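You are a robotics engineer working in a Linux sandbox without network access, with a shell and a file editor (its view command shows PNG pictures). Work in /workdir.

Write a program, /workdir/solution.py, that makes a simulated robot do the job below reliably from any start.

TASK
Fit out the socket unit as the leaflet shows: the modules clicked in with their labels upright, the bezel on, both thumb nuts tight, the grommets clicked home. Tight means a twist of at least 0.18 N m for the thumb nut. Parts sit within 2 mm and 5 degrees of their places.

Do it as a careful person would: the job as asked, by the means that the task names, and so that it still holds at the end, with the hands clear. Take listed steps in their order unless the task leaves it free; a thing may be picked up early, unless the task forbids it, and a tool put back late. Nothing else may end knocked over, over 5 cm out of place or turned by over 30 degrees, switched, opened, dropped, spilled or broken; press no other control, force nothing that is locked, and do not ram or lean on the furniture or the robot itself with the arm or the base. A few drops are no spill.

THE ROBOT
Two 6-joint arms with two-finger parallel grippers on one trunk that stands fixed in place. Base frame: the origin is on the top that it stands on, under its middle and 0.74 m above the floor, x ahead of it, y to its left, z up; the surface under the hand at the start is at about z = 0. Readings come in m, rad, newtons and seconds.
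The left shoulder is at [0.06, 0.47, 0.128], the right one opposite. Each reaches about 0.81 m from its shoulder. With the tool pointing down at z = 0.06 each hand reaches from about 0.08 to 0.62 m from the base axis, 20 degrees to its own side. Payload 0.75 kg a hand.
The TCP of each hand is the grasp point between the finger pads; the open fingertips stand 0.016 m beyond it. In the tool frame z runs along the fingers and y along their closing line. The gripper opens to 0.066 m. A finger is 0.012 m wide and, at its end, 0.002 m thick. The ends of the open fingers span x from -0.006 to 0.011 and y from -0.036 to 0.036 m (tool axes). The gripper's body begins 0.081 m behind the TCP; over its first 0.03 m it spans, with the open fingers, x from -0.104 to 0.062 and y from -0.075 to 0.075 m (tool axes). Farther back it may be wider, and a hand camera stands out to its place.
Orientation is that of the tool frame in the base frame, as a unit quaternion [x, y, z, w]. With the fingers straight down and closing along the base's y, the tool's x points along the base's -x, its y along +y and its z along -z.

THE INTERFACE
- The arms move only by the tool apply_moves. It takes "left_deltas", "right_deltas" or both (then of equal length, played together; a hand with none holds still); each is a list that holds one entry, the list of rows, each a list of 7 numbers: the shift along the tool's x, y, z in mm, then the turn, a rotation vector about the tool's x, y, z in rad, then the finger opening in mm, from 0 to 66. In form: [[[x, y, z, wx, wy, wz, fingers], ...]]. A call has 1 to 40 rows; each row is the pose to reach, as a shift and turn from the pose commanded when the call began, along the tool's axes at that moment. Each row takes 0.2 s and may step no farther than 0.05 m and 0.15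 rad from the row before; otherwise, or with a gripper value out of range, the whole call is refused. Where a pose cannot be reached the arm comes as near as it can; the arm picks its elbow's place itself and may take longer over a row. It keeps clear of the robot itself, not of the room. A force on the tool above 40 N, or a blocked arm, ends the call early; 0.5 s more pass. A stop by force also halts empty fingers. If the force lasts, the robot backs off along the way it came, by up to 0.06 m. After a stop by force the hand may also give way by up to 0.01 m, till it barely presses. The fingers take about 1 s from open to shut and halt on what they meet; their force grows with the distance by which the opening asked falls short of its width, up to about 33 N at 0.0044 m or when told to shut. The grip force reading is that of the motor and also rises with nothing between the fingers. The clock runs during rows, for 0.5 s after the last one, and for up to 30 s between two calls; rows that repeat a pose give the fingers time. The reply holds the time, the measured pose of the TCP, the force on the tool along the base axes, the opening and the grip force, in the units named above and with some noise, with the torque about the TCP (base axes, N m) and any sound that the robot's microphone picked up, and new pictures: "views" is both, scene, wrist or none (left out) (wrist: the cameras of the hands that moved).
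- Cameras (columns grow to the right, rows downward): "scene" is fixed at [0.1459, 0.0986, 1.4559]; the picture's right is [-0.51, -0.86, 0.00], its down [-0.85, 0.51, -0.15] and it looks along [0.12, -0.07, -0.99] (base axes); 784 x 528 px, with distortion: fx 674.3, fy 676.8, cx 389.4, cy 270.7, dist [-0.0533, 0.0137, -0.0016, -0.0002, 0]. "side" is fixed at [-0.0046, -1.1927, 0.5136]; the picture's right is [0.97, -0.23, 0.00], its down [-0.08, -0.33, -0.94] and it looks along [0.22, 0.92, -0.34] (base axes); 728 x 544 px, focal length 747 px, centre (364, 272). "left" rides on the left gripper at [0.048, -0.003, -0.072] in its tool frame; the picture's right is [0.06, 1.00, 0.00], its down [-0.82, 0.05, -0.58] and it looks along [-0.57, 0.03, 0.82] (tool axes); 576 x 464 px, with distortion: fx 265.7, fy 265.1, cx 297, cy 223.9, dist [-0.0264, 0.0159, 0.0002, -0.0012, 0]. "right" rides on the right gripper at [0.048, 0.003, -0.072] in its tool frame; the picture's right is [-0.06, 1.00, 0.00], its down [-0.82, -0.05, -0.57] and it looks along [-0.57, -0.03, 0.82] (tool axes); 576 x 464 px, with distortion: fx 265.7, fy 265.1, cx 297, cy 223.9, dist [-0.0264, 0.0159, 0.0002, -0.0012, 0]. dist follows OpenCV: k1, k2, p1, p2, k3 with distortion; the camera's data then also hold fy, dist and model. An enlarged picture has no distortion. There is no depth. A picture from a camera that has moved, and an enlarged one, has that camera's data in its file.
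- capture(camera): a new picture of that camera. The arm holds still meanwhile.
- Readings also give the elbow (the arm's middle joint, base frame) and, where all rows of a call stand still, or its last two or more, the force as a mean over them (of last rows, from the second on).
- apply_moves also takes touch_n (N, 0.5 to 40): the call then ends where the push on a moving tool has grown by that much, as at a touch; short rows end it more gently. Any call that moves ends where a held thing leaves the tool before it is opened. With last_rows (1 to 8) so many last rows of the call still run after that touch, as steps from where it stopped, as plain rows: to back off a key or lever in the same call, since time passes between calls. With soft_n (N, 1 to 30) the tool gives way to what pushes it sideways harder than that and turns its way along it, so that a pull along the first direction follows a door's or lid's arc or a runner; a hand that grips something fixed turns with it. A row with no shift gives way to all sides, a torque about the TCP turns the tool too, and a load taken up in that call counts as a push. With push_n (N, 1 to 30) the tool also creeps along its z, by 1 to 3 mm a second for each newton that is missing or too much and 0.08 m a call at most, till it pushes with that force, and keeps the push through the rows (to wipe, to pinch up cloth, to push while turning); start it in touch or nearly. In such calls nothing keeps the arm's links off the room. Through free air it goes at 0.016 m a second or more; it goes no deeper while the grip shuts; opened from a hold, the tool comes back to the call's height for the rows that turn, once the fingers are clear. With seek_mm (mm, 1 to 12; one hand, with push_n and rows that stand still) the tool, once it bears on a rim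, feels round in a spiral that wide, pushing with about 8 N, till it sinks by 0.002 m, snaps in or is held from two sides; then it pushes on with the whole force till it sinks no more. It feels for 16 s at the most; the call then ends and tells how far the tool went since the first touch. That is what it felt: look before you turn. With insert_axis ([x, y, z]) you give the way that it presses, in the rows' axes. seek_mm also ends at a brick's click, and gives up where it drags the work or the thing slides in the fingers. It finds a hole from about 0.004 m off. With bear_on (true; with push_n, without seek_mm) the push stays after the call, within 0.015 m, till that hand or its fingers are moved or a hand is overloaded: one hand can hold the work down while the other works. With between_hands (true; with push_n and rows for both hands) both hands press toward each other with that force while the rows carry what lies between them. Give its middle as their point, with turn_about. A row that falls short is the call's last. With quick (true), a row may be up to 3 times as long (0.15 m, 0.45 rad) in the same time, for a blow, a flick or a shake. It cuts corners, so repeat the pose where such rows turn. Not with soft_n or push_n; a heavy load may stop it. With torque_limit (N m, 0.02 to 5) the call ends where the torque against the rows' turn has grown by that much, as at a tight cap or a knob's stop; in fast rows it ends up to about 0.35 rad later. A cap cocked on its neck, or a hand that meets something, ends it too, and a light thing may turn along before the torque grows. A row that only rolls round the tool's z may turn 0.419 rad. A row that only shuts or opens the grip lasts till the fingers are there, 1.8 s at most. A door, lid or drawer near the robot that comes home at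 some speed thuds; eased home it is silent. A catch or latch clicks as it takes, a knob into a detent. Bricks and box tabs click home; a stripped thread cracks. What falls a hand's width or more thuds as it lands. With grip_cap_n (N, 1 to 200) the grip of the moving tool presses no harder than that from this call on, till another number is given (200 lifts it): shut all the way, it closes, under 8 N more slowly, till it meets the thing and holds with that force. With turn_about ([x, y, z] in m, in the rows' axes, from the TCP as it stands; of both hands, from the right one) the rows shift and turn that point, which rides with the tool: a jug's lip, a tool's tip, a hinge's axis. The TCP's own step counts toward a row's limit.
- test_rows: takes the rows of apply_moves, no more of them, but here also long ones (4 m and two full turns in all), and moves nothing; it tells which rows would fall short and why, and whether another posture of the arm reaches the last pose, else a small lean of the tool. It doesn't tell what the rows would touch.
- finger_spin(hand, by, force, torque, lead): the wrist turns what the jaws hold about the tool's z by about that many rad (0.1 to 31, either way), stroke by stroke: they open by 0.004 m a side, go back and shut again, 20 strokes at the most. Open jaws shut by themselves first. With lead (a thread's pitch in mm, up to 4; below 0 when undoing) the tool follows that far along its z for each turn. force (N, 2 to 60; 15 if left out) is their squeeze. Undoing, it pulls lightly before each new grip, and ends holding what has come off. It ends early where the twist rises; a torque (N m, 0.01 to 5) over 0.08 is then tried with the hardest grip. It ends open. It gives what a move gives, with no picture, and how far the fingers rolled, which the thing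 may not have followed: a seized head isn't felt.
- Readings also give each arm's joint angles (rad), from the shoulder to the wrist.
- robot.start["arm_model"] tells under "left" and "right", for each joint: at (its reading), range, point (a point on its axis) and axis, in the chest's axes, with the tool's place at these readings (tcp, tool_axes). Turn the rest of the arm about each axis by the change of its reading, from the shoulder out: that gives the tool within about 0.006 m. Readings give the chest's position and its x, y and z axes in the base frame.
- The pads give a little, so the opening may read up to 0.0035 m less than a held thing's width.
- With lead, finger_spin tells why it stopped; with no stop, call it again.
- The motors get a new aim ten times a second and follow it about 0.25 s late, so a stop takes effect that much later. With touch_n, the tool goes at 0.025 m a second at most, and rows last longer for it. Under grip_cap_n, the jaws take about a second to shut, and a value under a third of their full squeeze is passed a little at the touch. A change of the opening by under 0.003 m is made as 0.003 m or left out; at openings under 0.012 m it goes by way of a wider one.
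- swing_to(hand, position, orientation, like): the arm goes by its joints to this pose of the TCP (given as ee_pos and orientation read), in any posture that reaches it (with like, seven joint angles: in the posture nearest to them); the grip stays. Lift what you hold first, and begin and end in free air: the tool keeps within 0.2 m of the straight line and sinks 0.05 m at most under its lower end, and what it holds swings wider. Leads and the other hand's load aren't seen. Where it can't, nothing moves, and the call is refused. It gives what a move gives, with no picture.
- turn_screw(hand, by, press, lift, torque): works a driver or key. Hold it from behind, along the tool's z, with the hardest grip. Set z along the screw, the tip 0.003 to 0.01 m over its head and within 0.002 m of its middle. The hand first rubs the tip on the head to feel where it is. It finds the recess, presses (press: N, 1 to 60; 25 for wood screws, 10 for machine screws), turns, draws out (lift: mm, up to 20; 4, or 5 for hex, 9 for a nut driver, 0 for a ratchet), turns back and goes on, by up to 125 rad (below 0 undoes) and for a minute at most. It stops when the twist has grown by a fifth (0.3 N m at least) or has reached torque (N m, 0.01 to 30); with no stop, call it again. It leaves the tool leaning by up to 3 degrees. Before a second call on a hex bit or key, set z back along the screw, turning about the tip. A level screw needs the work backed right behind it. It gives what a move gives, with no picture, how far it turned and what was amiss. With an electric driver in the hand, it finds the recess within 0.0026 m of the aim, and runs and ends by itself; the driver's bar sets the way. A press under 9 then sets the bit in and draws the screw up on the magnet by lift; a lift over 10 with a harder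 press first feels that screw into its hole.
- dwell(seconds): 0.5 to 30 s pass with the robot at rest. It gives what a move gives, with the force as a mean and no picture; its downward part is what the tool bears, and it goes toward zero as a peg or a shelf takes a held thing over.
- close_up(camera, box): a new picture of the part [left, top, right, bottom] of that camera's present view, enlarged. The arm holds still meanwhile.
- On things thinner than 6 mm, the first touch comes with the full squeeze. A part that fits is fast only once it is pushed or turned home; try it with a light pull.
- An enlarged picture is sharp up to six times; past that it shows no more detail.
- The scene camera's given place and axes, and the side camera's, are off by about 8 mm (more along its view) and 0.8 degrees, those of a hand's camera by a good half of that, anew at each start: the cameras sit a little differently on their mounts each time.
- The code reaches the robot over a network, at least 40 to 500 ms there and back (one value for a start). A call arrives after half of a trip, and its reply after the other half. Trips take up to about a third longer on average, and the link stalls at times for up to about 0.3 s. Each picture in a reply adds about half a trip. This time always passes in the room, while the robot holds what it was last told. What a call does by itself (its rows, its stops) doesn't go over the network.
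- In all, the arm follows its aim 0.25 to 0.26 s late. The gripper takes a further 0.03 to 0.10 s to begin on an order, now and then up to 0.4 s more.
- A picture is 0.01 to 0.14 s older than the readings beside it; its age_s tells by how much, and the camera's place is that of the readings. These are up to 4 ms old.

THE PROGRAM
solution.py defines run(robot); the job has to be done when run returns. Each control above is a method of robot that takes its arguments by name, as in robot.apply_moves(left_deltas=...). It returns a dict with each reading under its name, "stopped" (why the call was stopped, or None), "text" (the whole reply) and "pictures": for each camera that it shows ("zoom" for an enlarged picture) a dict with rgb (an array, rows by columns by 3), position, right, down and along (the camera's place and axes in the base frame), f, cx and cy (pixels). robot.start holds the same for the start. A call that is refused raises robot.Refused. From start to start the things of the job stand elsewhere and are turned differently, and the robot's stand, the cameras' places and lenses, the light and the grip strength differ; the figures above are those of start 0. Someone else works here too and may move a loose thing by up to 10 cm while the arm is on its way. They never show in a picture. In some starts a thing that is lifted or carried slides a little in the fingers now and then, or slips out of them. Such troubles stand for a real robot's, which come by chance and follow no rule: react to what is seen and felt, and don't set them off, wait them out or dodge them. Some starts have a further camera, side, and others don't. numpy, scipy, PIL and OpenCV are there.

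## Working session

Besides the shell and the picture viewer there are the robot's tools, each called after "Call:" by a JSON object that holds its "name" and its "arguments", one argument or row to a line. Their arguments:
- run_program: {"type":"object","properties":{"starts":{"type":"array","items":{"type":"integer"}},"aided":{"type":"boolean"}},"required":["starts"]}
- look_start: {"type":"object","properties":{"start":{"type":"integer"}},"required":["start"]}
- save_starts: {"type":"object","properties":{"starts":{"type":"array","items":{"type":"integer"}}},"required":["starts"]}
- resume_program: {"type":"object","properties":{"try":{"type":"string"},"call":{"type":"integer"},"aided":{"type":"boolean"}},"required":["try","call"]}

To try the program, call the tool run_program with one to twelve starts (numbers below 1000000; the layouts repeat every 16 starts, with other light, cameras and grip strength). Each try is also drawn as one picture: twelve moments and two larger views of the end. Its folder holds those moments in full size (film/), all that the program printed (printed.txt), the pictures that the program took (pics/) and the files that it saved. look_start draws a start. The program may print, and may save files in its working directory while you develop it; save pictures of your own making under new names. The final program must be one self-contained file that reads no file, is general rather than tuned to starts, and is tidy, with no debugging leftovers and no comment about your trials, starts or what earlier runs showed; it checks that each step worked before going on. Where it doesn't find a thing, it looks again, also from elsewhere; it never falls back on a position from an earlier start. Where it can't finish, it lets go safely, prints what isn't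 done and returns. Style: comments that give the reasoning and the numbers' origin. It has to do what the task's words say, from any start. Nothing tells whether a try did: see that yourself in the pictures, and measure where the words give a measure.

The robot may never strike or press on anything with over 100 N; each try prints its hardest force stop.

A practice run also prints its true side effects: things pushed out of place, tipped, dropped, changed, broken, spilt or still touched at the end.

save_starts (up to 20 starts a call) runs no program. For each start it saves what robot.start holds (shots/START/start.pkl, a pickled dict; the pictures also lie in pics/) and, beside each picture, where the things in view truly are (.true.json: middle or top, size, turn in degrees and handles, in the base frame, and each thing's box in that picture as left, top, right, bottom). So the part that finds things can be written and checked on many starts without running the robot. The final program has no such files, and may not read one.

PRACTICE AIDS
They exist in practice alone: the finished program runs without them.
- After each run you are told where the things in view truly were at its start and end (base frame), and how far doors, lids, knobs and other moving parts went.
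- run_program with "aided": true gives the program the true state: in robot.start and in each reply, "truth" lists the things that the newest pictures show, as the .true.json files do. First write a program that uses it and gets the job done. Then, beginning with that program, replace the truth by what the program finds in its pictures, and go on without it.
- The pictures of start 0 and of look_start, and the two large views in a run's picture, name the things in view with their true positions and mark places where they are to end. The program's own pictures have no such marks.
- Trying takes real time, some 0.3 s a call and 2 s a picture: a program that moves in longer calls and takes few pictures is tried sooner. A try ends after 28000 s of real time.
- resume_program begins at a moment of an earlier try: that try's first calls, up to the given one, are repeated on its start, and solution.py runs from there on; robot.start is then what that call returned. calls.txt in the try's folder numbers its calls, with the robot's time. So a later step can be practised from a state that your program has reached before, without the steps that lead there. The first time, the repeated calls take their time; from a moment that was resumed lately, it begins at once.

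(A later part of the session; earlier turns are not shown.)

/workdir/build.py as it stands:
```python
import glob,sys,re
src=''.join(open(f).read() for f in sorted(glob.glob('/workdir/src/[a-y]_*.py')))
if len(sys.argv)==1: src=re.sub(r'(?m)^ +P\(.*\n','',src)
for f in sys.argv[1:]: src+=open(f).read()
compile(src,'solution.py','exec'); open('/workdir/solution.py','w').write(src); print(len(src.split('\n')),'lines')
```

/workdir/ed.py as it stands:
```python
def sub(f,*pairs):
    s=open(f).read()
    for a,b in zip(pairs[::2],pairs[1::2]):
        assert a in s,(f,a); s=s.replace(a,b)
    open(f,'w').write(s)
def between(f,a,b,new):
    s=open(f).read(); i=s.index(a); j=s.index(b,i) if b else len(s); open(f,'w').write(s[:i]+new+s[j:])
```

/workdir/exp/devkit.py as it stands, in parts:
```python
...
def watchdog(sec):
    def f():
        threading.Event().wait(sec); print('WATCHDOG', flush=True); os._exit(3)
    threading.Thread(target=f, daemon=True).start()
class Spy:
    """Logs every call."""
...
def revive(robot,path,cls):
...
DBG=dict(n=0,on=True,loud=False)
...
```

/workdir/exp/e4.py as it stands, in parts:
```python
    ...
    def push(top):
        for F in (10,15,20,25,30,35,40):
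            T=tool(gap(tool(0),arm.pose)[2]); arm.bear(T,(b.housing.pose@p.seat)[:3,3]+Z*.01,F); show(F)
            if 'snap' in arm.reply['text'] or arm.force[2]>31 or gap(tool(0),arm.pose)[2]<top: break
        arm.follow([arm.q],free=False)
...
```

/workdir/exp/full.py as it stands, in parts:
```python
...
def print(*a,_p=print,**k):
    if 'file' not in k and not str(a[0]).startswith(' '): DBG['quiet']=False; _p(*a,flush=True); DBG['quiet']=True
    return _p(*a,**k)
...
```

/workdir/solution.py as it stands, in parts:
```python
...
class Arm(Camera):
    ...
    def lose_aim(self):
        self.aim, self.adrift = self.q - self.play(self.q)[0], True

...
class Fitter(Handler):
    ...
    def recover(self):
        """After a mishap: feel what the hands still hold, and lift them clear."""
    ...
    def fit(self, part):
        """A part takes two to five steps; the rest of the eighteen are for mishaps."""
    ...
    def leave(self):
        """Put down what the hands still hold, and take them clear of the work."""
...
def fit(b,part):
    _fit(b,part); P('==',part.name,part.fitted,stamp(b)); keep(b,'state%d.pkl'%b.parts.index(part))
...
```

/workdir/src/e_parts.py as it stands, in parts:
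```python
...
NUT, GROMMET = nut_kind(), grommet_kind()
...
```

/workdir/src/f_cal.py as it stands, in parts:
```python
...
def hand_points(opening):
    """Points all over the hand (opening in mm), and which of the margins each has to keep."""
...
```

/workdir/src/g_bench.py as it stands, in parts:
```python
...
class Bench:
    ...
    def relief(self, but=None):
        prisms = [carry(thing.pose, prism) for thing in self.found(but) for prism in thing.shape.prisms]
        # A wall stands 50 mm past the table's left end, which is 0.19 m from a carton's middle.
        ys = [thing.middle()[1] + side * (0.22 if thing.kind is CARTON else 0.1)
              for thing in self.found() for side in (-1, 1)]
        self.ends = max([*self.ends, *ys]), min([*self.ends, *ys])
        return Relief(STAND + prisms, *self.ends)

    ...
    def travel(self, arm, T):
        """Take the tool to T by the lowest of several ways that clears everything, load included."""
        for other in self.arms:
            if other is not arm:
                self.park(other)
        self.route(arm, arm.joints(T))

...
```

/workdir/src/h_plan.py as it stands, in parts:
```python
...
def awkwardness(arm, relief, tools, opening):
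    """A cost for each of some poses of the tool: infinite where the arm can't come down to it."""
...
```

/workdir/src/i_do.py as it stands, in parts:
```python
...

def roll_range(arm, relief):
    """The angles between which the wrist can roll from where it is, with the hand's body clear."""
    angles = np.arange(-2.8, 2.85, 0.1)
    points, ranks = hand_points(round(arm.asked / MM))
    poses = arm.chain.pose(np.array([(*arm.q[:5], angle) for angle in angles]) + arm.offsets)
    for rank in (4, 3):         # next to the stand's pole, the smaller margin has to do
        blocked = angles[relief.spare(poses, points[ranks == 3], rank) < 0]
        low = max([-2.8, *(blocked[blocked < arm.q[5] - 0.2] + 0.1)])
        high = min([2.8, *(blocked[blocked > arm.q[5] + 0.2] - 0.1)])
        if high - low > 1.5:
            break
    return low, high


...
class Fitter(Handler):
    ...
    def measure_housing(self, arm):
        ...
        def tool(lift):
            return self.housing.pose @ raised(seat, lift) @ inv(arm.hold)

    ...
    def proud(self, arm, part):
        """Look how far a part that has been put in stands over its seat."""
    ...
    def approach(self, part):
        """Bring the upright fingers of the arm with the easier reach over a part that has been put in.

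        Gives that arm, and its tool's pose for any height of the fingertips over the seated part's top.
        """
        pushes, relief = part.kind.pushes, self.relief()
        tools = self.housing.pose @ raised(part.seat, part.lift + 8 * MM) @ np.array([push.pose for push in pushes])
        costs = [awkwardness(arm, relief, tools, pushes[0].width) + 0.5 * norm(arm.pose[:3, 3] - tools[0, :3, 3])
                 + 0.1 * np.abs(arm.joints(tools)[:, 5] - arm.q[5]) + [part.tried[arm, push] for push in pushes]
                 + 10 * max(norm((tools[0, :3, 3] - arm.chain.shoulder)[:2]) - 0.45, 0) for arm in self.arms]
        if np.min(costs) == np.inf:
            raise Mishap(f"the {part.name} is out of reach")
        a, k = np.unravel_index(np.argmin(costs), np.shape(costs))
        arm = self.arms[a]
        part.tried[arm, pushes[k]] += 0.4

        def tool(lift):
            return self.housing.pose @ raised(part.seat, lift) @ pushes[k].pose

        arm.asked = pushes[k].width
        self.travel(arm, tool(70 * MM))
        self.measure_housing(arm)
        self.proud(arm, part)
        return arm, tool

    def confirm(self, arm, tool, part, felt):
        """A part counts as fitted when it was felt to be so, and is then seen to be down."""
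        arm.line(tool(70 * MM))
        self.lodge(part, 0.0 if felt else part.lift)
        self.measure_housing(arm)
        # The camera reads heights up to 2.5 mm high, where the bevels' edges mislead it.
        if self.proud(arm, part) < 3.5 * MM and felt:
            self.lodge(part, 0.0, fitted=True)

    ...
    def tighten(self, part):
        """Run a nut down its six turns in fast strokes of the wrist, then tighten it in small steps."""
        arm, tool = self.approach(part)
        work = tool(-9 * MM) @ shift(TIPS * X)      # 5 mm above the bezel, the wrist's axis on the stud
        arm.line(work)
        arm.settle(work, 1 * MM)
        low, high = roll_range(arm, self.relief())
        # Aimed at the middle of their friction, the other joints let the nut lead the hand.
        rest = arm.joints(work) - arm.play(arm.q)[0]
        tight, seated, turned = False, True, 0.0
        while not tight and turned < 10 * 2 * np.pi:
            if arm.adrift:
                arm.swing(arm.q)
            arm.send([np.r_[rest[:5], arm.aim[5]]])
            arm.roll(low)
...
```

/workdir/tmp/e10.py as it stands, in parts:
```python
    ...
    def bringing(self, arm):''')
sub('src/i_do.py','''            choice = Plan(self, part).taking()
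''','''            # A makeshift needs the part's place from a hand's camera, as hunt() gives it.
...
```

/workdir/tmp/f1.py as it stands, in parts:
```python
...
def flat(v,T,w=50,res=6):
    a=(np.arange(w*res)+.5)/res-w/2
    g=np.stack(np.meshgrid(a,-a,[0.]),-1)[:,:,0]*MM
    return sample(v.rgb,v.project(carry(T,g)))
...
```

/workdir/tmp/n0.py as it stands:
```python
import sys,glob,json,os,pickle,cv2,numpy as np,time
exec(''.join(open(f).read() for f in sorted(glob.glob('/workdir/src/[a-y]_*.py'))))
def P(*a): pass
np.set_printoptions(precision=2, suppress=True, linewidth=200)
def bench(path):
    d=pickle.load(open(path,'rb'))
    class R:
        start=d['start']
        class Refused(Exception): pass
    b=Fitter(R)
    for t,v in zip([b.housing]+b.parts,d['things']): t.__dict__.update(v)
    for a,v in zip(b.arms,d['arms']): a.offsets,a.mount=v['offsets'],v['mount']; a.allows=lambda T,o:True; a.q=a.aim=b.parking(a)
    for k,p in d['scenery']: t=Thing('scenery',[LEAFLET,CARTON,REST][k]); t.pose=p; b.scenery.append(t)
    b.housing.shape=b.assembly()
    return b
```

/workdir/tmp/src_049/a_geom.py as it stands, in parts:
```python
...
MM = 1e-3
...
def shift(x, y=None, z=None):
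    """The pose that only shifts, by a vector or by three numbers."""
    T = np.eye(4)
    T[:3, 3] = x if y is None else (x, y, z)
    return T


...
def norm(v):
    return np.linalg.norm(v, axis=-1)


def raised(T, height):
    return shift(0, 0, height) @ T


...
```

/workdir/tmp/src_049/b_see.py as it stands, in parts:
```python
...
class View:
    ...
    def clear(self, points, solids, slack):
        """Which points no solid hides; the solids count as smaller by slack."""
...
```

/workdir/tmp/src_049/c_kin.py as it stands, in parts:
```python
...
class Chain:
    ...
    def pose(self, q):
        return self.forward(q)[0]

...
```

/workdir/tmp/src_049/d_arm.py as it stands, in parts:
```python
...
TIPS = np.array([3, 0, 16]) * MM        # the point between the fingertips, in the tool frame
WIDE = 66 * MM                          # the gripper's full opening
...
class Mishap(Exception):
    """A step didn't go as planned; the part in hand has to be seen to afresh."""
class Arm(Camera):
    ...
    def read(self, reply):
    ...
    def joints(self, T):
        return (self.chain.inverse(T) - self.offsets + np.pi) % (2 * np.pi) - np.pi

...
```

```bash
cd /workdir && cat src/g_bench.py
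```

```text
# ---------------------------------------------------------------- finding things

LOW = 14 * MM       # about the height of a loose part's middle
NEAR = 0.6          # the hands' cameras see things from nearer than this, the scene camera from farther
SCORE = operator.itemgetter(0)
TABLE = np.stack(np.meshgrid(np.arange(-0.1, 0.68, 0.004), np.arange(-0.68, 0.68, 0.004), [LOW],
                             indexing="ij"), axis=-1)[:, :, 0]
ENDS = 0.545, -0.545        # between these y there is always room, for the arms' own bases reach that far
SURE = 0.53         # a fit's rating is above 0.6 on the thing itself, and below 0.4 on others


def likely_places(view, kind, ground, others):
    """Places on a grid that stand out by the kind's colour, the likeliest first."""
    colours = sample(view.rgb, view.project(ground))
    share, wood = (colour_map(colours, name) * (view.margin(ground) > 0) for name in (kind.colour, "wood"))
    # What is on the table has wood round it, unless it lies on one of the low things there.
    backing = np.maximum(2 * cv2.blur(wood, (25, 25)), ground[..., 2] > 0.02) * (ground[..., 2] < 0.09)
    response = (cv2.blur(share, (5, 5)) - cv2.blur(share, (21, 21))) * np.minimum(backing, 1)
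    places = []
    for _ in range(60):
        row, column = np.unravel_index(response.argmax(), response.shape)
        if response[row, column] < 0.08 or len(places) == 5:
            break
        clear = view.clear(ground[row, column][None], [*view.blockers, *others], -5 * MM)[0]
        places += [ground[row, column]] if clear else []
        cv2.circle(response, (int(column), int(row)), 8 if clear else 4, 0, -1)
    return places


def fit_near(view, thing, poses, radius, others, tries=3):
    """The best fit of a thing near one of these poses: its rating and its pose."""
    shape = thing.shape
    size = norm(shape.corners - shape.middle).max()
    middle = carry(poses[0], shape.middle)
    scale, small, near = np.clip(60 / size, 600, 1800), size < 0.05, view.depth(middle) < NEAR
    alone = small and middle[2] < 0.04
    others = [planes for planes in others if view.hides(planes, middle, size + radius)]
    found = [T for _, T in search(view, shape, poses, radius, others, scale, alone)[:tries]]
    # Edges that lie close together can be mixed up, so narrower rounds from other distances follow.
    starts = [(T, 2) for T in found] + [(shift(depth * MM * view.pose[:3, 2]) @ T, 1)
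                                        for T in found[:1] for depth in (0, -3, 3)]
    best = (0.0, poses[0])
    for k, (T, width) in enumerate(starts):
        if k >= len(found) and not 0.35 < best[0] < 0.75:
            break
        if near and thing.kind.askew(T):
            fit = refine([view], shape, T, doubt([8] * 3, [15] * 3), None, others, np.geomspace(2 * width, 0.2, 9) * MM)
        else:
            # It rests on the table, so only a camera's errors make it seem tilted or at another height.
            # From afar, the size of a small thing tells next to nothing about its height.
            tilt, rise = 0.2 if small else 0.6, 0.2 if small and not near else 3
            fit = refine([view], shape, T, doubt([5, 5, rise], [tilt, tilt, 5]), thing.kind.rested(T), others,
                         np.geomspace(width, 0.2, 5) * MM)
        best = max(best, (rating(view, shape, fit, others, scale, alone), fit.pose), key=SCORE)
    return best


def fit_lying(view, thing, place, others):
    """A part near a place of the grid, in any of its ways to rest or, seen from close by, askew."""
    kind, best = thing.kind, (0.0, None)
    for rest in kind.rests if place[2] < 0.02 else ():
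        poses = [shift(*place[:2], 0) @ T for T in kind.headings(rest, 10)]
        best = max(best, fit_near(view, thing, poses, 0.028, others), key=SCORE)
    if best[0] < 0.68 and view.depth(place) < NEAR:
        # With so many poses to choose from, a wrong one fits better too.
        score, pose = fit_near(view, thing, [shift(place - Z * LOW) @ T for T in kind.tumbled()], 0.02, others, 8)
        if abs(carry(pose, thing.shape.middle)[2] - place[2]) < 0.03:
            best = max(best, (score - 0.08, pose), key=SCORE)
    return best


def swivelled(thing, pose, angles):
    """A pose turned by each of some angles (degrees) about the upright through the thing's middle."""
    middle = carry(pose, thing.shape.middle)
    return [shift(middle) @ turn(Z * a * DEG) @ shift(-middle) @ pose for a in angles]


def fit_anywhere(view, thing, middle, radius):
    """A large thing, looked for at all headings within a radius of a point."""
    shape, places, found = thing.shape, np.array([(*middle, 0)]), []
    if view.pose[2, 3] < NEAR:      # from close by its looks change with its place, so it goes square by square
        places, radius = TABLE[::20, ::20].reshape(-1, 3), 0.05
        places = places[view.open_to(places) & (view.depth(places) < NEAR)]
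    for x, y, _ in places:
        poses = [shift(x, y, 0) @ T for T in thing.kind.headings(thing.kind.rests[0], 5)]
        poses = [T for T in poses if view.shows(shape, T, shape.points).mean() > 0.3]
        found += search(view, shape, poses, radius, scale=300) if poses else []
    return max((fit_near(view, thing, swivelled(thing, T, (0, -3, 3)), 0.025, ())
                for _, T in sorted(found, key=SCORE)[-4:]), key=SCORE, default=(0.0, None))


class Bench:
    """What is known of the table, and the moves and looks that keep it up to date."""

    def __init__(self, robot):
        self.robot = robot
        self.scene = Camera(robot, "scene")
        self.arms = [Arm(robot, "left"), Arm(robot, "right")]
        self.housing = Thing("housing", HOUSING)
        self.parts = parts_list()
        self.bezel = next(part for part in self.parts if part.kind is BEZEL)
        self.scenery, self.ends = [], ENDS

    def loose(self):
        """The things that lie on the table by themselves."""
        held = [arm.load for arm in self.arms]
        return [self.housing] + [part for part in self.parts if part.lift is None and part not in held]

    def missing(self):
        return [thing for thing in self.loose() if thing.pose is None]

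    def found(self, but=None):
        return [thing for thing in self.loose() + self.scenery if thing.pose is not None and thing is not but]

    def solids(self, but=None):
        return [planes for thing in self.found(but) for planes in thing.solids()]

    def assembly(self, but=None):
        """The shape of the housing with all that has been put into it; a loose part's edges aren't to be trusted."""
        shape = HOUSING.shape
        for part in self.parts:
            if part.lift is not None and part is not but:
                covers = part is self.bezel
                shape = shape.joined(part.shape, raised(part.seat, part.lift), part.fitted or covers, covers)
        return shape

    def relief(self, but=None):
        prisms = [carry(thing.pose, prism) for thing in self.found(but) for prism in thing.shape.prisms]
        # A wall stands 50 mm past the table's left end, which is 0.19 m from a carton's middle.
        ys = [thing.middle()[1] + side * (0.22 if thing.kind is CARTON else 0.1)
              for thing in self.found() for side in (-1, 1)]
        self.ends = max([*self.ends, *ys]), min([*self.ends, *ys])
        return Relief(STAND + prisms, *self.ends)

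    def way_out(self, part):
        """The shift that takes a part out from under the fitted bezel, which juts out by up to 6 mm."""
        corners = carry(inv(self.housing.pose) @ part.pose, part.shape.corners)
        under = BEZEL.shape.corners.max(axis=0)[:2] + 2 * MM - np.abs(corners[:, :2]).min(axis=0)
        if self.bezel.lift is None or corners[:, 2].mean() > 0 or under.min() < 0:
            return np.eye(4)
        return shift(self.housing.pose[:3, under.argmin()] * np.sign(corners[0, under.argmin()]) * 6 * MM)

    # ------------------------------------------------------------ travel

    def travel(self, arm, T):
        """Take the tool to T by the lowest of several ways that clears everything, load included."""
        for other in self.arms:
            if other is not arm:
                self.park(other)
        self.route(arm, arm.joints(T))

    def route(self, arm, goal):
        if arm.adrift:
            arm.swing(arm.q)
        relief = self.relief()
        points, ranks = hand_points(round(max(arm.opening, arm.asked) / MM))
        if arm.load:
            load = carry(arm.hold, np.vstack([outline(prism, 12 * MM) for prism in arm.load.shape.prisms]))
            points, ranks = np.vstack([points, load]), np.r_[ranks, np.full(len(load), 2)]

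        def lifted(q, height):
            T = raised(arm.chain.pose(q + arm.offsets), height)
            for _ in range(12):         # higher up the reach is shorter, so draw in till it is enough
                if reachable(arm, arm.joints(T), relief):
                    return arm.joints(T)
                T[:2, 3] += (hub[:2, 3] - T[:2, 3]) * 0.15
            return q

        def upright(q):
            return q + min(q[1] + 0.15, 0) * np.array([0, -1, 1, 0, 0, 0])

        hub = shift(0.3, 0.5 * arm.chain.shoulder[1], 0.22) @ DOWN
        plain = [[lifted(arm.q, h), lifted(goal, h)] for h in (0.03, 0.06, 0.1, 0.16)]
        # An upper arm that leans back is straightened before the waist swings it towards the wall.
        straight = [[a, upright(a), upright(b), b] for a, b in plain]
        # A turn of the wrist that sweeps too near something is made over the middle of the arm's own side.
        by_hub = [[*way[:2], *(np.r_[arm.joints(hub)[:5], q[5]] for q in way[1:3]), *way[2:]] for way in straight[1:]]
        best = None
        for way in [[], *plain, *straight, *by_hub]:
            stops = [arm.q, *way, goal]
            legs = [way_between(a, b) for a, b in zip(stops, stops[1:])]
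            path = np.vstack(legs)
            poses = arm.chain.pose(np.stack([(np.vstack([arm.q, path[:-1]]) + path) / 2, path], axis=1) + arm.offsets)
            # Near its ends and straight above them a way may be tight; between, it has to keep wide margins.
            ends = np.minimum(norm(path - arm.q), norm(path - goal)) < 0.12
            between = ~ends
            if way:
                ends[-len(legs[-1]):], between[-len(legs[-1]):] = True, False
                ends[:len(legs[0]) - 1] = between[:len(legs[0])] = False       # nothing is safer than going up
            spare = min(relief.spare(poses[chosen].reshape(-1, 4, 4), points, margins).min(initial=1)
                        for chosen, margins in ((ends, 0), (between, ranks + 1)))
            past_wall = arm.chain.heel(path).max() - max(relief.wall, arm.chain.heel(arm.q) + 0.003)
            spare = min(spare, -0.01 - past_wall) if past_wall > 0 else spare
            if best is None or spare > best[0]:
                best = (spare, path)
            if spare > 0.008:
                break
        if best[0] < -0.02:
            raise Mishap(f"the {arm.name} arm has no clear way")
        arm.follow(best[1])

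    def parking(self, arm):
        """High over its own base, an arm hides little and is out of the other one's way."""
        return arm.joints(shift(0.21, 0.96 * arm.chain.shoulder[1], 0.33) @ DOWN)

    def park(self, arm):
        if norm(arm.q - self.parking(arm)) > 0.2:
            self.route(arm, self.parking(arm))

    # ------------------------------------------------------------ looking

    def overview(self, points=None):
        view = self.scene.look(points)
        view.blockers = [planes for arm in self.arms for planes in arm.shadow()]
        return view

    def spot(self, thing, wide, look, ground=TABLE):
        """Look for a thing in a wide view, and check the likeliest places in enlarged ones."""
        others = self.solids(thing)
        if thing.kind in (HOUSING, BEZEL):
            score, pose = fit_anywhere(wide, thing, (0.28, 0.0), 0.38)
            if score > SURE - 0.05:
                score, pose = fit_near(look(thing.around(0.02, pose)), thing, [pose], 0.01, others)
            thing.pose = pose if score > SURE else None
            if thing.pose is not None and thing is self.bezel and self.housing.pose is not None:
                # From afar its height can't be told; if it has fallen onto the housing, it lies on the caps.
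                if norm(gap(self.housing.pose, pose)[:2]) < 0.09:
                    sight = wide.pose[:3, 3] - pose[:3, 3]
                    thing.pose = shift(sight * (HOUSING_TOP + 2 * CAP - pose[2, 3]) / sight[2]) @ pose
            return
        best, solids = SURE, others + STAND_SOLIDS
        for place in likely_places(wide, thing.kind, ground, solids):
            score, pose = fit_lying(look(cube(place, 0.045)), thing, place, others)
            if score > best and thing.has_room(pose, solids, sure=score > 0.7):
                best, thing.pose = score, pose
            if best > 0.62:
                return

    def look_at(self, target, worth):
        """Bring a hand's camera to the best of some postures that face a point; worth rates a View."""
        relief = self.relief()
        options = [(arm, q) for arm in self.arms if not arm.load for q in lookouts(arm, target, relief, 300, 0.6)[:15]]
        if not options:
            raise Mishap("no hand can look there")
        arm, q = max(options, key=lambda option: worth(option[0].frame(option[1])))
        arm.asked = WIDE
        self.travel(arm, arm.chain.pose(q + arm.offsets))
        return arm

    def second_look(self, thing, eye):
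        """What only looks like the thing from one side doesn't seem to be at the same place from another."""
        others, points = self.solids(thing), carry(thing.pose, thing.shape.points)
        arm = self.look_at(thing.middle(), lambda view: view.open_to(points, others).mean()
                           + 4 * min(norm(view.pose[:3, 3] - eye), 0.12))
        score, pose = fit_near(arm.look(thing.around(0.015)), thing, [thing.pose], 0.008, others)
        return score > SURE + 0.03 and norm(gap(thing.pose, pose)[:3]) < 12 * MM

    def hunt(self, thing):
        """Look with the hands' cameras: first round where it was last, and where the scene camera can't see."""
        solids, ground = self.solids() + STAND_SOLIDS, self.relief().drape(TABLE)
        points = ground[::3, ::3].reshape(-1, 3)
        points = points[(points[:, 2] < 0.09) & (points[:, 0] > -0.03)]
        shades = solids + [planes for arm in self.arms for planes in arm.shadow()]
        hidden = ~self.scene.frame().clear(points, shades, -12 * MM)
        if thing.last is None:
            hopes = 0.03 + hidden
        else:
            hopes = (0.3 + hidden) / (1 + (norm((points - thing.last)[:, :2]) / 0.07) ** 3)
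        for _ in range(16):
            target = points[hopes.argmax()]
            near = np.flatnonzero(norm(points - target) < 0.16)
            with contextlib.suppress(Mishap):
                arm = self.look_at(target, lambda view: hopes[near] @ view.open_to(points[near], solids))
                hopes[near[arm.frame().open_to(points[near], solids)]] *= 0.15
                self.spot(thing, arm.look(), arm.look, ground)
                if thing.pose is not None and self.second_look(thing, arm.frame().pose[:3, 3]):
                    return
            hopes[norm(points - target) < 0.02] *= 0.3
            thing.pose = None

    def watch(self):
        """Look from above for all things whose places aren't known."""
        wide = self.overview()
        # Large things come first and dark ones last, when the modules' dark bodies are accounted for.
        for thing in sorted(self.missing(), key=lambda t: (t.kind not in (HOUSING, BEZEL), t.kind.colour == "dark")):
            self.spot(thing, wide, self.overview)
            thing.watched = thing.pose is not None

    def find(self, needed):
        """Look for what is missing; for what is needed, also under the parked arms, and then from close by."""
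        if self.missing():
            for arm in self.arms:
                self.park(arm)
            self.watch()
        for arm in self.arms:
            if set(needed) & set(self.missing()):
                self.travel(arm, shift(0.15, 0.33 * arm.chain.shoulder[1], 0.22) @ DOWN)
                self.watch()
        for thing in self.missing():
            if thing in needed:
                self.hunt(thing)

    def undisturbed(self):
        """Whether all that the scene camera can see is still in its place; what isn't counts as lost."""
        wide, calm = self.overview(), True
        for thing in self.loose():
            if not thing.watched:
                continue
            shape, others = thing.shape, self.solids(thing)
            around = carry(thing.pose, (shape.points - shape.middle) * 1.3 + shape.middle)
            if wide.open_to(around).mean() < 0.9:
                continue
            if fit_near(wide, thing, [thing.pose], 0.012, others)[0] < SURE:
                view = self.overview(thing.around(0.02))
                if fit_near(view, thing, swivelled(thing, thing.pose, (0, -5, 5)), 0.012, others)[0] < SURE - 0.05:
                    thing.lose()
                    calm = False
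        return calm

    # ------------------------------------------------------------ getting ready

    def survey(self):
        """Find the housing and what stands round the work, calibrate on the housing, find the parts."""
        for arm in self.arms:
            arm.swing(self.parking(arm))
        self.find_housing()
        self.calibrate()
        # The scene camera's error is what makes the housing seem to be elsewhere.
        view = self.overview(self.housing.around(0.04))
        lever = np.eye(6)
        lever[:3, 3:] = np.cross(np.eye(3), self.housing.pose[:3, 3] - view.pose[:3, 3]).T
        _, pose = fit_near(view, self.housing, swivelled(self.housing, self.housing.pose, (0, -2, 2)), 0.04, ())
        seen = refine([view], HOUSING.shape, pose, lever @ doubt([8, 8, 12], [0.6] * 3) @ lever.T, self.housing.pose)
        self.scene.fix = self.housing.pose @ inv(seen.pose) @ self.scene.fix
        self.map_scenery(self.overview())
        self.housing.watched = True
        self.find(self.parts)
        if self.bezel.pose is not None:
            self.scenery.append(Thing("bezel rest", REST))
            self.scenery[-1].pose = level(self.bezel.pose, 14 * MM)

    def find_housing(self):
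        """Look from above and, failing that, with each hand's camera from high over the table's middle."""
        wide, self.housing.pose = self.overview(), None
        self.map_scenery(wide)
        self.spot(self.housing, wide, self.overview)
        for arm in self.arms:
            if self.housing.pose is None:
                self.travel(arm, shift(0.18, 0.2 * arm.chain.shoulder[1], 0.27) @ DOWN)
                self.spot(self.housing, arm.look(), arm.look)
                self.park(arm)
        if self.housing.pose is None:
            raise Mishap("the housing wasn't found")

    def map_scenery(self, wide):
        """The leaflet and the two cartons along the table's far side."""
        self.scenery, self.ends = [], ENDS
        for kind, middle in ((LEAFLET, (0.62, 0.0)), (CARTON, (0.62, 0.4)), (CARTON, (0.62, -0.4))):
            thing = Thing("scenery", kind)
            score, thing.pose = fit_anywhere(wide, thing, middle, 0.25)
            self.scenery += [thing] if score > 0.45 else []

    def calibrate(self):
        """The hands truly lie up to 10 degrees from where they are read; the housing serves as a gauge."""
        sightings, views = {arm: [] for arm in self.arms}, []
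        housing = level(self.housing.pose, HOUSING_TOP)

        def sight(arm, view, sure):
            fit = sight_housing(arm, view, housing, sure)
            sightings[arm] += [(view, fit)] if fit else []

        for arm in self.arms:
            arm.offsets, arm.mount = np.zeros(6), arm.given_mount
            for q in viewpoints(arm, housing, self.relief(), 9):
                sure = len(sightings[arm]) > 1
                with contextlib.suppress(Mishap):       # a picture from near there does as well
                    self.travel(arm, arm.chain.pose(q + arm.offsets))
                views.append((arm, arm.look(carry(housing, HOUSING.shape.corners * 1.1) if sure else None)))
                sight(*views[-1], sure)
                if sightings[arm]:
                    housing, _ = solve_calibration(sightings, housing)
            self.park(arm)
        # The first pictures were read with poor knowledge, so all are read again, and odd ones left out.
        sightings = {arm: [] for arm in self.arms}
        for arm, view in views:
            view.pose = arm.chain.pose(view.q + arm.offsets) @ arm.mount
            view.blockers = placed(view.pose @ inv(arm.mount), map(planes_of, finger_prisms(arm.opening)))
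            sight(arm, view, True)
        housing, misses = solve_calibration(sightings, housing)
        for arm in misses:
            sightings[arm] = [sighting for sighting, miss in zip(sightings[arm], misses[arm]) if miss < 2.5]
        P('   calibration', *misses.values())
        self.housing.pose, _ = solve_calibration(sightings, housing)
        if min(map(len, sightings.values())) < 4:       # two pictures would only just fix a hand's twelve errors
            raise Mishap("too few pictures of the housing agree")
```

```bash
cd /workdir && cat > tmp/e_roll.py <<'EOF'
exec(open('ed.py').read())
sub('src/i_do.py',
'''def roll_range(arm, relief):
    """The angles between which the wrist can roll from where it is, with the hand's body clear."""
    angles = np.arange(-2.8, 2.85, 0.1)
    points, ranks = hand_points(round(arm.asked / MM))
    poses = arm.chain.pose(np.array([(*arm.q[:5], angle) for angle in angles]) + arm.offsets)
''','''def roll_range(arm, q, relief):
    """The angles between which the wrist can roll from the posture q, with the hand's body clear."""
    angles = np.arange(-2.8, 2.85, 0.1)
    points, ranks = hand_points(round(WIDE / MM))
    poses = arm.chain.pose(np.array([(*q[:5], angle) for angle in angles]) + arm.offsets)
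''',
'''        low = max([-2.8, *(blocked[blocked < arm.q[5] - 0.2] + 0.1)])
        high = min([2.8, *(blocked[blocked > arm.q[5] + 0.2] - 0.1)])
''','''        low = max([-2.8, *(blocked[blocked < q[5] - 0.2] + 0.1)])
        high = min([2.8, *(blocked[blocked > q[5] + 0.2] - 0.1)])
''',
'''        if np.min(costs) == np.inf:
            raise Mishap(f"the {part.name} is out of reach")
''','''        if np.min(costs) == np.inf:
            raise Mishap(f"the {part.name} is out of reach")
        if part.kind is NUT:        # the less room the wrist has, the more strokes it takes
            costs += np.array([[2 / np.ptp(roll_range(arm, q, relief)) for q in arm.joints(tools)]
                               for arm in self.arms])
''',
'''roll_range(arm, self.relief())''','''roll_range(arm, arm.q, self.relief())''')
EOF
python tmp/e_roll.py && grep -n "def hand_points" -A22 src/*.py | head -60 && sed -n 1,91p src/c_kin.py | grep -n "def inverse" -A40 && ls runs/051_start126/*.pkl
```

```text
src/f_cal.py:50:def hand_points(opening):
src/f_cal.py-51-    """Points all over the hand (opening in mm), and which of the margins each has to keep."""
src/f_cal.py-52-    fingers = []
src/f_cal.py-53-    for prism in finger_prisms(opening * MM):
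src/f_cal.py-54-        base, tip = prism[4:8], prism[8:]
src/f_cal.py-55-        for share in (0, 0.08, 0.18, 0.3, 0.45, 0.6, 0.8, 1):
src/f_cal.py-56-            ring = tip + (base - tip) * share
src/f_cal.py-57-            fingers += [*ring, *(ring + np.roll(ring, 1, axis=0)) / 2]
src/f_cal.py-58-    body = np.vstack([outline(prism, 18 * MM) for prism in HAND_BODY[:3]] + [HAND_BODY[3]])
src/f_cal.py-59-    body = body[(body[:, 2] > -0.1) | (np.abs(body[:, 0]) > 0.03) | (np.abs(body[:, 1]) > 0.07)]
src/f_cal.py-60-    points = np.vstack([fingers, body])
src/f_cal.py-61-    return points, 1 + np.digitize(-points[:, 2], (0.0, 0.055))
src/f_cal.py-62-
src/f_cal.py-63-
src/f_cal.py-64-def reachable(arm, q, relief):
src/f_cal.py-65-    """Whether joint angles keep clear of the limits, of the wall, of a stretched elbow and of a straight wrist."""
src/f_cal.py-66-    low, high = arm.chain.limits.T
src/f_cal.py-67-    return (((q > low + 0.05) & (q < high - 0.05)).all(axis=-1) & (arm.chain.heel(q) < relief.wall)
src/f_cal.py-68-            & (q[..., 2] > 0.5) & (q[..., 2] < 2.98) & (q[..., 4] > 0.3) & (np.abs(q[..., 3]) < 2.0))
src/f_cal.py-69-
src/f_cal.py-70-
src/f_cal.py-71-# ---------------------------------------------------------------- calibration
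src/f_cal.py-72-
56:    def inverse(self, T):
57-        """Joint angles for one pose or many, elbow up and wrist bent down; out of reach, stretched."""
58-        R = T[..., :3, :3] @ self.TOOL.T
59-        wrist = T[..., :3, 3] - self.HAND * R[..., 0] - self.shoulder
60-        upper, span = norm(self.UPPER), norm(wrist)
61-        kink = np.arctan2(self.UPPER[0], self.UPPER[2])
62-
63-        def corner(a, b, c):
64-            return np.arccos(np.clip((a * a + b * b - c * c) / (2 * a * b), -1, 1))
65-
66-        waist = np.arctan2(wrist[..., 1], wrist[..., 0])
67-        shoulder = np.arccos(wrist[..., 2] / span) - corner(upper, span, self.FORE) - kink
68-        elbow = np.pi - corner(upper, self.FORE, span) + kink
69-        M = np.swapaxes(about(2, waist) @ about(1, shoulder + elbow - np.pi / 2), -1, -2) @ R
70-        return np.stack([waist, shoulder, elbow, np.arctan2(M[..., 1, 0], -M[..., 2, 0]),
71-                         np.arccos(np.clip(M[..., 0, 0], -1, 1)),
72-                         np.arctan2(M[..., 0, 1], M[..., 0, 2])], axis=-1)
73-
74-
75-def way_between(start, goal):
76-    """Joint angles on the straight way between two postures, in steps that one row can take."""
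77-    span = np.abs(goal - start)
78-    count = int(np.ceil(max(span @ (0.6, 0.6, 0.45, 0.2, 0.2, 0) / 0.04, span.sum() / 0.115, 1)))
79-    return start + (goal - start) * np.linspace(0, 1, count + 1)[1:, None]
80-
81-
82-def least_squares(residual, count, rounds=4):
83-    """Gauss-Newton from zero; residuals beyond three standard deviations count less and less."""
84-    x = np.zeros(count)
85-    for k in range(rounds):
86-        r = residual(x)
87-        if k < 2:
88-            J = np.stack([(residual(x + step) - r) / 1e-6 for step in 1e-6 * np.eye(count)], axis=1)
89-        weight = 1 / (1 + (r / 3) ** 2) if k > 1 else np.ones(len(r))
90-        x -= np.linalg.solve(J.T @ (J * weight[:, None]), J.T @ (weight * r))
91-    return x
runs/051_start126/log.pkl
runs/051_start126/state0.pkl
runs/051_start126/state1.pkl
runs/051_start126/state10.pkl
runs/051_start126/state11.pkl
runs/051_start126/state12.pkl
runs/051_start126/state13.pkl
runs/051_start126/state2.pkl
runs/051_start126/state3.pkl
runs/051_start126/state4.pkl
runs/051_start126/state5.pkl
runs/051_start126/state6.pkl
runs/051_start126/state7.pkl
runs/051_start126/state8.pkl
runs/051_start126/state9.pkl
runs/051_start126/state_s.pkl
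```

```bash
cd /workdir && cat > tmp/e_roll2.py <<'EOF'
exec(open('ed.py').read())
sub('src/i_do.py',
'''        if np.min(costs) == np.inf:
            raise Mishap(f"the {part.name} is out of reach")
        if part.kind is NUT:        # the less room the wrist has, the more strokes it takes
            costs += np.array([[2 / np.ptp(roll_range(arm, q, relief)) for q in arm.joints(tools)]
                               for arm in self.arms])
''','''        if part.kind is NUT:        # the less room the wrist has, the more strokes it takes
            room = [[np.ptp(roll_range(arm, q, relief)) for q in arm.joints(tools)] for arm in self.arms]
            costs = costs + 2 / np.maximum(room, 0.1)
        if np.min(costs) == np.inf:
            raise Mishap(f"the {part.name} is out of reach")
''')
EOF
python tmp/e_roll2.py
cat > tmp/t_roll.py <<'EOF'
exec(open('/workdir/tmp/n0.py').read())
for f in sorted(glob.glob('/workdir/runs/04[78]_*/state11.pkl'))+sorted(glob.glob('/workdir/runs/051_*/state11.pkl')):
    b=bench(f); relief=b.relief(); line=f[14:27]
    for part in b.parts[10:12]:
        part.lift=.006
        pushes=part.kind.pushes
        tools=b.housing.pose @ raised(part.seat, part.lift + 8 * MM) @ np.array([push.pose for push in pushes])
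        costs=[awkwardness(arm, relief, tools, pushes[0].width) + 0.5 * norm(arm.pose[:3, 3] - tools[0, :3, 3])
                 + 0.1 * np.abs(arm.joints(tools)[:, 5] - arm.q[5]) + 10 * max(norm((tools[0, :3, 3] - arm.chain.shoulder)[:2]) - 0.45, 0) for arm in b.arms]
        t=time.time()
        room = np.array([[np.ptp(roll_range(arm, q, relief)) for q in arm.joints(tools)] for arm in b.arms])
        new = costs + 2 / np.maximum(room, 0.1)
        i,j=np.argmin(costs),np.argmin(new)
        line+=' | old %d %.1f c%.1f new %d %.1f c%.1f  %.2fs'%(i,room.flat[i],np.ravel(costs)[i],j,room.flat[j],np.ravel(costs)[j],time.time()-t)
    print(line)
EOF
timeout 300 python tmp/t_roll.py
```

```text
047_start100/ | old 2 5.6 c0.2 new 2 5.6 c0.2  0.01s | old 13 3.7 c0.3 new 13 3.7 c0.3  0.01s
047_start101/ | old 14 5.6 c0.2 new 14 5.6 c0.2  0.01s | old 22 5.6 c0.2 new 22 5.6 c0.2  0.01s
047_start102/ | old 3 5.6 c0.2 new 3 5.6 c0.2  0.01s | old 13 5.6 c0.2 new 13 5.6 c0.2  0.01s
047_start103/ | old 13 5.6 c0.2 new 13 5.6 c0.2  0.01s | old 2 5.6 c0.2 new 2 5.6 c0.2  0.01s
047_start93/s | old 3 5.6 c0.3 new 3 5.6 c0.3  0.01s | old 13 5.6 c0.2 new 13 5.6 c0.2  0.01s
047_start94/s | old 0 5.6 c0.2 new 0 5.6 c0.2  0.01s | old 13 3.6 c0.3 new 13 3.6 c0.3  0.01s
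047_start95/s | old 1 5.6 c0.2 new 1 5.6 c0.2  0.01s | old 22 5.6 c0.2 new 22 5.6 c0.2  0.01s
047_start96/s | old 13 5.6 c0.2 new 13 5.6 c0.2  0.01s | old 3 5.6 c0.2 new 3 5.6 c0.2  0.01s
047_start97/s | old 4 5.6 c0.5 new 4 5.6 c0.5  0.01s | old 13 5.6 c0.2 new 13 5.6 c0.2  0.01s
047_start98/s | old 13 5.6 c0.2 new 13 5.6 c0.2  0.01s | old 2 5.6 c0.2 new 2 5.6 c0.2  0.01s
047_start99/s | old 1 5.6 c0.3 new 1 5.6 c0.3  0.01s | old 12 5.6 c0.2 new 12 5.6 c0.2  0.01s
048_start104/ | old 13 5.6 c0.4 new 13 5.6 c0.4  0.01s | old 1 5.6 c0.2 new 1 5.6 c0.2  0.01s
048_start105/ | old 11 5.6 c0.2 new 11 5.6 c0.2  0.01s | old 13 5.6 c0.2 new 13 5.6 c0.2  0.01s
048_start106/ | old 1 5.6 c0.2 new 1 5.6 c0.2  0.01s | old 13 3.7 c0.2 new 13 3.7 c0.2  0.01s
048_start107/ | old 0 5.6 c0.2 new 0 5.6 c0.2  0.01s | old 13 5.6 c0.4 new 13 5.6 c0.4  0.01s
048_start108/ | old 13 5.6 c0.2 new 13 5.6 c0.2  0.01s | old 12 5.6 c0.2 new 12 5.6 c0.2  0.01s
048_start109/ | old 2 5.6 c0.3 new 2 5.6 c0.3  0.01s | old 12 5.6 c0.2 new 12 5.6 c0.2  0.01s
048_start110/ | old 0 5.6 c0.2 new 0 5.6 c0.2  0.01s | old 12 3.6 c0.3 new 12 3.6 c0.3  0.01s
048_start111/ | old 0 5.6 c0.2 new 0 5.6 c0.2  0.01s | old 23 5.6 c0.2 new 23 5.6 c0.2  0.01s
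048_start112/ | old 12 5.6 c0.2 new 12 5.6 c0.2  0.01s | old 2 5.6 c0.2 new 2 5.6 c0.2  0.01s
048_start113/ | old 4 5.6 c0.5 new 4 5.6 c0.5  0.01s | old 13 5.6 c0.2 new 13 5.6 c0.2  0.01s
048_start114/ | old 13 5.6 c0.2 new 13 5.6 c0.2  0.01s | old 2 5.6 c0.2 new 2 5.6 c0.2  0.01s
048_start124/ | old 12 5.6 c0.3 new 12 5.6 c0.3  0.01s | old 13 5.6 c0.2 new 13 5.6 c0.2  0.01s
051_start117/ | old 13 5.6 c0.2 new 13 5.6 c0.2  0.01s | old 22 5.6 c0.2 new 22 5.6 c0.2  0.01s
051_start126/ | old 0 5.6 c0.2 new 0 5.6 c0.2  0.01s | old 12 3.6 c0.3 new 12 3.6 c0.3  0.01s
```

```bash
cd /workdir && cat > tmp/t_roll.py <<'EOF'
exec(open('/workdir/tmp/n0.py').read())
for f in ['/workdir/runs/051_start126/state11.pkl','/workdir/runs/048_start110/state11.pkl']:
    b=bench(f); relief=b.relief()
    for part in b.parts[11:12]:
        pushes=part.kind.pushes
        for h in (14,-9):
            tools=b.housing.pose @ raised(part.seat, h * MM) @ np.array([push.pose for push in pushes])
            arm=b.arms[1]
            for q,c in zip(arm.joints(tools),awkwardness(arm, relief, tools, pushes[0].width)): print(h,round(q[5],2),round(c,2),np.round(roll_range(arm,q,relief),1))
EOF
timeout 300 python tmp/t_roll.py; grep -n "stroke" runs/051_start126/out.txt | sed -n '14,20p'
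```

```text
14 -0.53 0.01 [-0.8  2.8]
14 2.6 0.14 [0.8 2.8]
14 -1.05 inf [-1.2  2.8]
14 2.08 0.09 [0.8 2.8]
14 -1.58 inf [-1.7 -1.4]
14 1.55 0.05 [0.8 2.8]
14 -2.1 0.09 [-2.8 -1.9]
14 1.03 0.02 [0.8 2.8]
14 -2.63 0.94 [-2.8 -1.9]
14 0.51 0.81 [0.4 2.8]
14 3.13 inf [0.9 2.8]
14 -0.01 0.8 [-0.8  2.8]
-9 -0.53 1.11 [-0.8 -0.3]
-9 2.6 1.24 [-0.7  2.8]
-9 -1.05 inf [-1.2 -0.9]
-9 2.08 1.19 [-0.8  2.8]
-9 -1.58 inf [-1.7 -1.4]
-9 1.55 1.15 [-0.8  2.8]
-9 -2.1 1.19 [-2.3 -1.9]
-9 1.03 1.12 [-0.8  2.8]
-9 -2.63 9.44 [-2.8 -1.9]
-9 0.51 9.31 [0.1 2.8]
-9 3.13 inf [0.7 2.8]
-9 -0.01 9.3 [-0.8  0.3]
14 -0.53 0.01 [-0.8  2.8]
14 2.61 0.14 [0.8 2.8]
14 -1.05 inf [-1.2  2.8]
14 2.08 0.09 [0.8 2.8]
14 -1.57 inf [-1.7 -1.4]
14 1.56 0.05 [0.7 2.8]
14 -2.1 0.09 [-2.8 -1.9]
14 1.03 0.02 [0.8 2.8]
14 -2.62 0.94 [-2.8 -1.8]
14 0.51 0.81 [0.4 2.8]
14 3.13 inf [0.8 2.8]
14 -0.01 0.8 [-0.8  2.8]
-9 -0.53 1.05 [-0.8 -0.2]
-9 2.61 1.18 [-0.8  2.8]
-9 -1.05 inf [-1.2 -0.9]
-9 2.08 1.14 [-0.8  2.8]
-9 -1.57 inf [-1.7 -1.4]
-9 1.56 1.09 [-0.8  2.8]
-9 -2.1 1.13 [-2.3 -1.9]
-9 1.03 1.06 [-0.8  2.8]
-9 -2.62 1.18 [-2.8 -1.9]
-9 0.51 1.05 [-0.8  2.8]
-9 3.13 inf [-0.7  2.8]
-9 -0.01 9.3 [-0.8  0.4]
478:   stroke [0.92 0.25 1.15] [-0.1  2.8  0.2] 0.0276 0.0531 -0.2136 -0.8 -0.2 stops so far: 2, the hardest at 40 N
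479:   stroke [0.72 0.35 1.35] [ 0.4 -0.1  0. ] 0.0257 0.0769 -0.2117 -0.8 -0.2 stops so far: 2, the hardest at 40 N
480:   stroke [0.71 0.57 1.26] [ 0.2 -3.8  0. ] 0.0264 -0.0254 -0.205 -0.8 -0.2 stops so far: 2, the hardest at 40 N
481:   stroke [0.47 1.38 1.44] [ 0.1 -1.1  0.1] 0.0271 0.0672 -0.2095 -0.8 -0.2 stops so far: 2, the hardest at 40 N
482:   stroke [0.68 0.97 1.53] [-0.3 -0.1  0.2] 0.0276 0.0995 -0.2095 -0.8 -0.2 stops so far: 2, the hardest at 40 N
483:   stroke [0.79 0.55 1.63] [0.7 0.1 0.8] 0.0271 0.0405 -0.2137 -0.8 -0.2 stops so far: 2, the hardest at 40 N
484:   stroke [0.82 0.65 1.75] [0.2 2.8 2.7] 0.0257 -0.0308 -0.2117 -0.8 -0.2 stops so far: 2, the hardest at 40 N
```

```bash
cd /workdir && cat > tmp/e_roll3.py <<'EOF'
exec(open('ed.py').read())
between('src/i_do.py','''        pushes, relief = part.kind.pushes, self.relief()
''','''    def confirm(self''','''        pushes, relief = part.kind.pushes, self.relief()

        def tools(lift):
            return self.housing.pose @ raised(part.seat, lift) @ np.array([push.pose for push in pushes])

        over = tools(part.lift + 8 * MM)
        costs = [awkwardness(arm, relief, over, pushes[0].width) + 0.5 * norm(arm.pose[:3, 3] - over[0, :3, 3])
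                 + 0.1 * np.abs(arm.joints(over)[:, 5] - arm.q[5]) + [part.tried[arm, push] for push in pushes]
                 + 10 * max(norm((over[0, :3, 3] - arm.chain.shoulder)[:2]) - 0.45, 0) for arm in self.arms]
        if part.kind is NUT:        # the less room the wrist has, the more strokes it takes
            room = [[np.ptp(roll_range(arm, q, relief)) for q in arm.joints(tools(-NUT_DEPTH))] for arm in self.arms]
            costs = costs + 2 / np.maximum(room, 0.1)
        if np.min(costs) == np.inf:
            raise Mishap(f"the {part.name} is out of reach")
        a, k = np.unravel_index(np.argmin(costs), np.shape(costs))
        arm = self.arms[a]
        part.tried[arm, pushes[k]] += 0.4
        arm.asked = pushes[k].width
        self.travel(arm, tools(70 * MM)[k])
        self.measure_housing(arm)
        self.proud(arm, part)
        return arm, lambda lift: tools(lift)[k]

''')
sub('src/i_do.py','''        work = tool(-9 * MM) @ shift(TIPS * X)      # 5 mm above the bezel, the wrist's axis on the stud
''','''        work = tool(-NUT_DEPTH) @ shift(TIPS * X)       # with the wrist's axis on the stud
''','''def roll_range(arm, q''','''NUT_DEPTH = 9 * MM      # how far the fingertips reach down a seated nut, which leaves 5 mm to the bezel


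def roll_range(arm, q''')
EOF
python tmp/e_roll3.py; sed -n '/^NUT_DEPTH/,+20p' src/i_do.py; sed -n '/def approach/,/def confirm/p' src/i_do.py; cat runs/049_start126/printed.txt | head -30; sed -n 150,200p runs/049_start126/calls.txt
```

```text
NUT_DEPTH = 9 * MM      # how far the fingertips reach down a seated nut, which leaves 5 mm to the bezel


def roll_range(arm, q, relief):
    """The angles between which the wrist can roll from the posture q, with the hand's body clear."""
    angles = np.arange(-2.8, 2.85, 0.1)
    points, ranks = hand_points(round(WIDE / MM))
    poses = arm.chain.pose(np.array([(*q[:5], angle) for angle in angles]) + arm.offsets)
    for rank in (4, 3):         # next to the stand's pole, the smaller margin has to do
        blocked = angles[relief.spare(poses, points[ranks == 3], rank) < 0]
        low = max([-2.8, *(blocked[blocked < q[5] - 0.2] + 0.1)])
        high = min([2.8, *(blocked[blocked > q[5] + 0.2] - 0.1)])
        if high - low > 1.5:
            break
    return low, high


def twist_tight(arm, limit):
    """Turn a held nut on in small steps; tells whether it got tight, or else still runs free.

    On a free nut it reads up to 0.1 N m, from the wrist's friction and noise, so 0.32 is asked
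    def approach(self, part):
        """Bring the upright fingers of the arm with the easier reach over a part that has been put in.

        Gives that arm, and its tool's pose for any height of the fingertips over the seated part's top.
        """
        pushes, relief = part.kind.pushes, self.relief()

        def tools(lift):
            return self.housing.pose @ raised(part.seat, lift) @ np.array([push.pose for push in pushes])

        over = tools(part.lift + 8 * MM)
        costs = [awkwardness(arm, relief, over, pushes[0].width) + 0.5 * norm(arm.pose[:3, 3] - over[0, :3, 3])
                 + 0.1 * np.abs(arm.joints(over)[:, 5] - arm.q[5]) + [part.tried[arm, push] for push in pushes]
                 + 10 * max(norm((over[0, :3, 3] - arm.chain.shoulder)[:2]) - 0.45, 0) for arm in self.arms]
        if part.kind is NUT:        # the less room the wrist has, the more strokes it takes
            room = [[np.ptp(roll_range(arm, q, relief)) for q in arm.joints(tools(-NUT_DEPTH))] for arm in self.arms]
            costs = costs + 2 / np.maximum(room, 0.1)
        if np.min(costs) == np.inf:
            raise Mishap(f"the {part.name} is out of reach")
        a, k = np.unravel_index(np.argmin(costs), np.shape(costs))
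        arm = self.arms[a]
        part.tried[arm, pushes[k]] += 0.4
        arm.asked = pushes[k].width
        self.travel(arm, tools(70 * MM)[k])
        self.measure_housing(arm)
        self.proud(arm, part)
        return arm, lambda lift: tools(lift)[k]

    def confirm(self, arm, tool, part, felt):
Trying anew: the second mains module isn't where it was.
Trying anew: no way was found to take the second mains module to its place.
Trying anew: no way was found to take the second mains module to its place.
Trying anew: no way was found to take the second mains module to its place.
Trying anew: no way was found to take the second mains module to its place.
Trying anew: no way was found to take the second mains module to its place.
Trying anew: no way was found to take the second mains module to its place.
Trying anew: no way was found to take the second mains module to its place.
Trying anew: no way was found to take the second mains module to its place.
Trying anew: no way was found to take the second mains module to its place.
Trying anew: no way was found to take the second mains module to its place.
Trying anew: no way was found to take the second mains module to its place.
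Trying anew: no way was found to take the second mains module to its place.
Trying anew: no way was found to take the second mains module to its place.
Trying anew: no way was found to take the second mains module to its place.
Trying anew: no way was found to take the second mains module to its place.
Trying anew: no way was found to take the second mains module to its place.
Trying anew: no way was found to take the second mains module to its place.
Not done: second mains module, switch module, charging module, laptop module, video module, blue network module, yellow network module, audio module, bezel, first thumb nut, second thumb nut, first grommet, second grommet.
150 367.1 s apply_moves
151 369.0 s apply_moves
152 370.8 s apply_moves
153 373.1 s apply_moves
154 380.0 s apply_moves
155 385.1 s apply_moves
156 385.6 s capture
157 388.5 s dwell
158 388.8 s close_up
159 397.3 s apply_moves
160 401.7 s apply_moves
161 406.0 s apply_moves
162 406.4 s capture
163 407.0 s close_up
164 416.3 s apply_moves
165 421.8 s apply_moves
166 423.1 s dwell
167 423.5 s capture
168 425.0 s dwell
169 425.4 s close_up
170 431.8 s dwell
171 432.1 s close_up
172 439.2 s apply_moves
173 444.9 s apply_moves
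174 450.1 s apply_moves
175 451.5 s dwell
176 451.9 s close_up
177 459.6 s apply_moves
178 465.3 s apply_moves
179 466.6 s dwell
180 466.9 s capture
181 468.5 s dwell
182 468.8 s close_up
183 476.5 s dwell
184 476.9 s close_up
185 486.5 s apply_moves
186 491.0 s apply_moves
187 495.5 s apply_moves
188 496.8 s dwell
189 497.1 s close_up
190 504.2 s apply_moves
191 509.1 s apply_moves
192 510.5 s dwell
193 510.8 s capture
194 512.4 s dwell
195 512.7 s close_up
196 518.2 s dwell
197 518.6 s close_up
198 523.6 s apply_moves
199 526.9 s apply_moves
200 528.3 s dwell
```

```bash
cd /workdir && cat > exp/drag.py <<'EOF'
def run(robot):
    watchdog(1200); robot=Spy(robot); DBG['quiet']=DBG['loud']=True
    b=revive(robot,'/workdir/runs/051_start126/state0.pkl',Fitter); robot.before=173
    for a in b.arms: a.lose_aim(); a.asked=WIDE; a.load=None
    b.recover()
    try:
        b.fit(b.parts[1])
        b.leave()
        print([p.fitted for p in b.parts],file=sys.stdout)
    finally: pickle.dump(robot.log,open('log.pkl','wb'))
EOF
python build.py exp/devkit.py exp/drag.py && python -c "import ast;ast.parse(open('solution.py').read())"
```

```text
2401 lines
```

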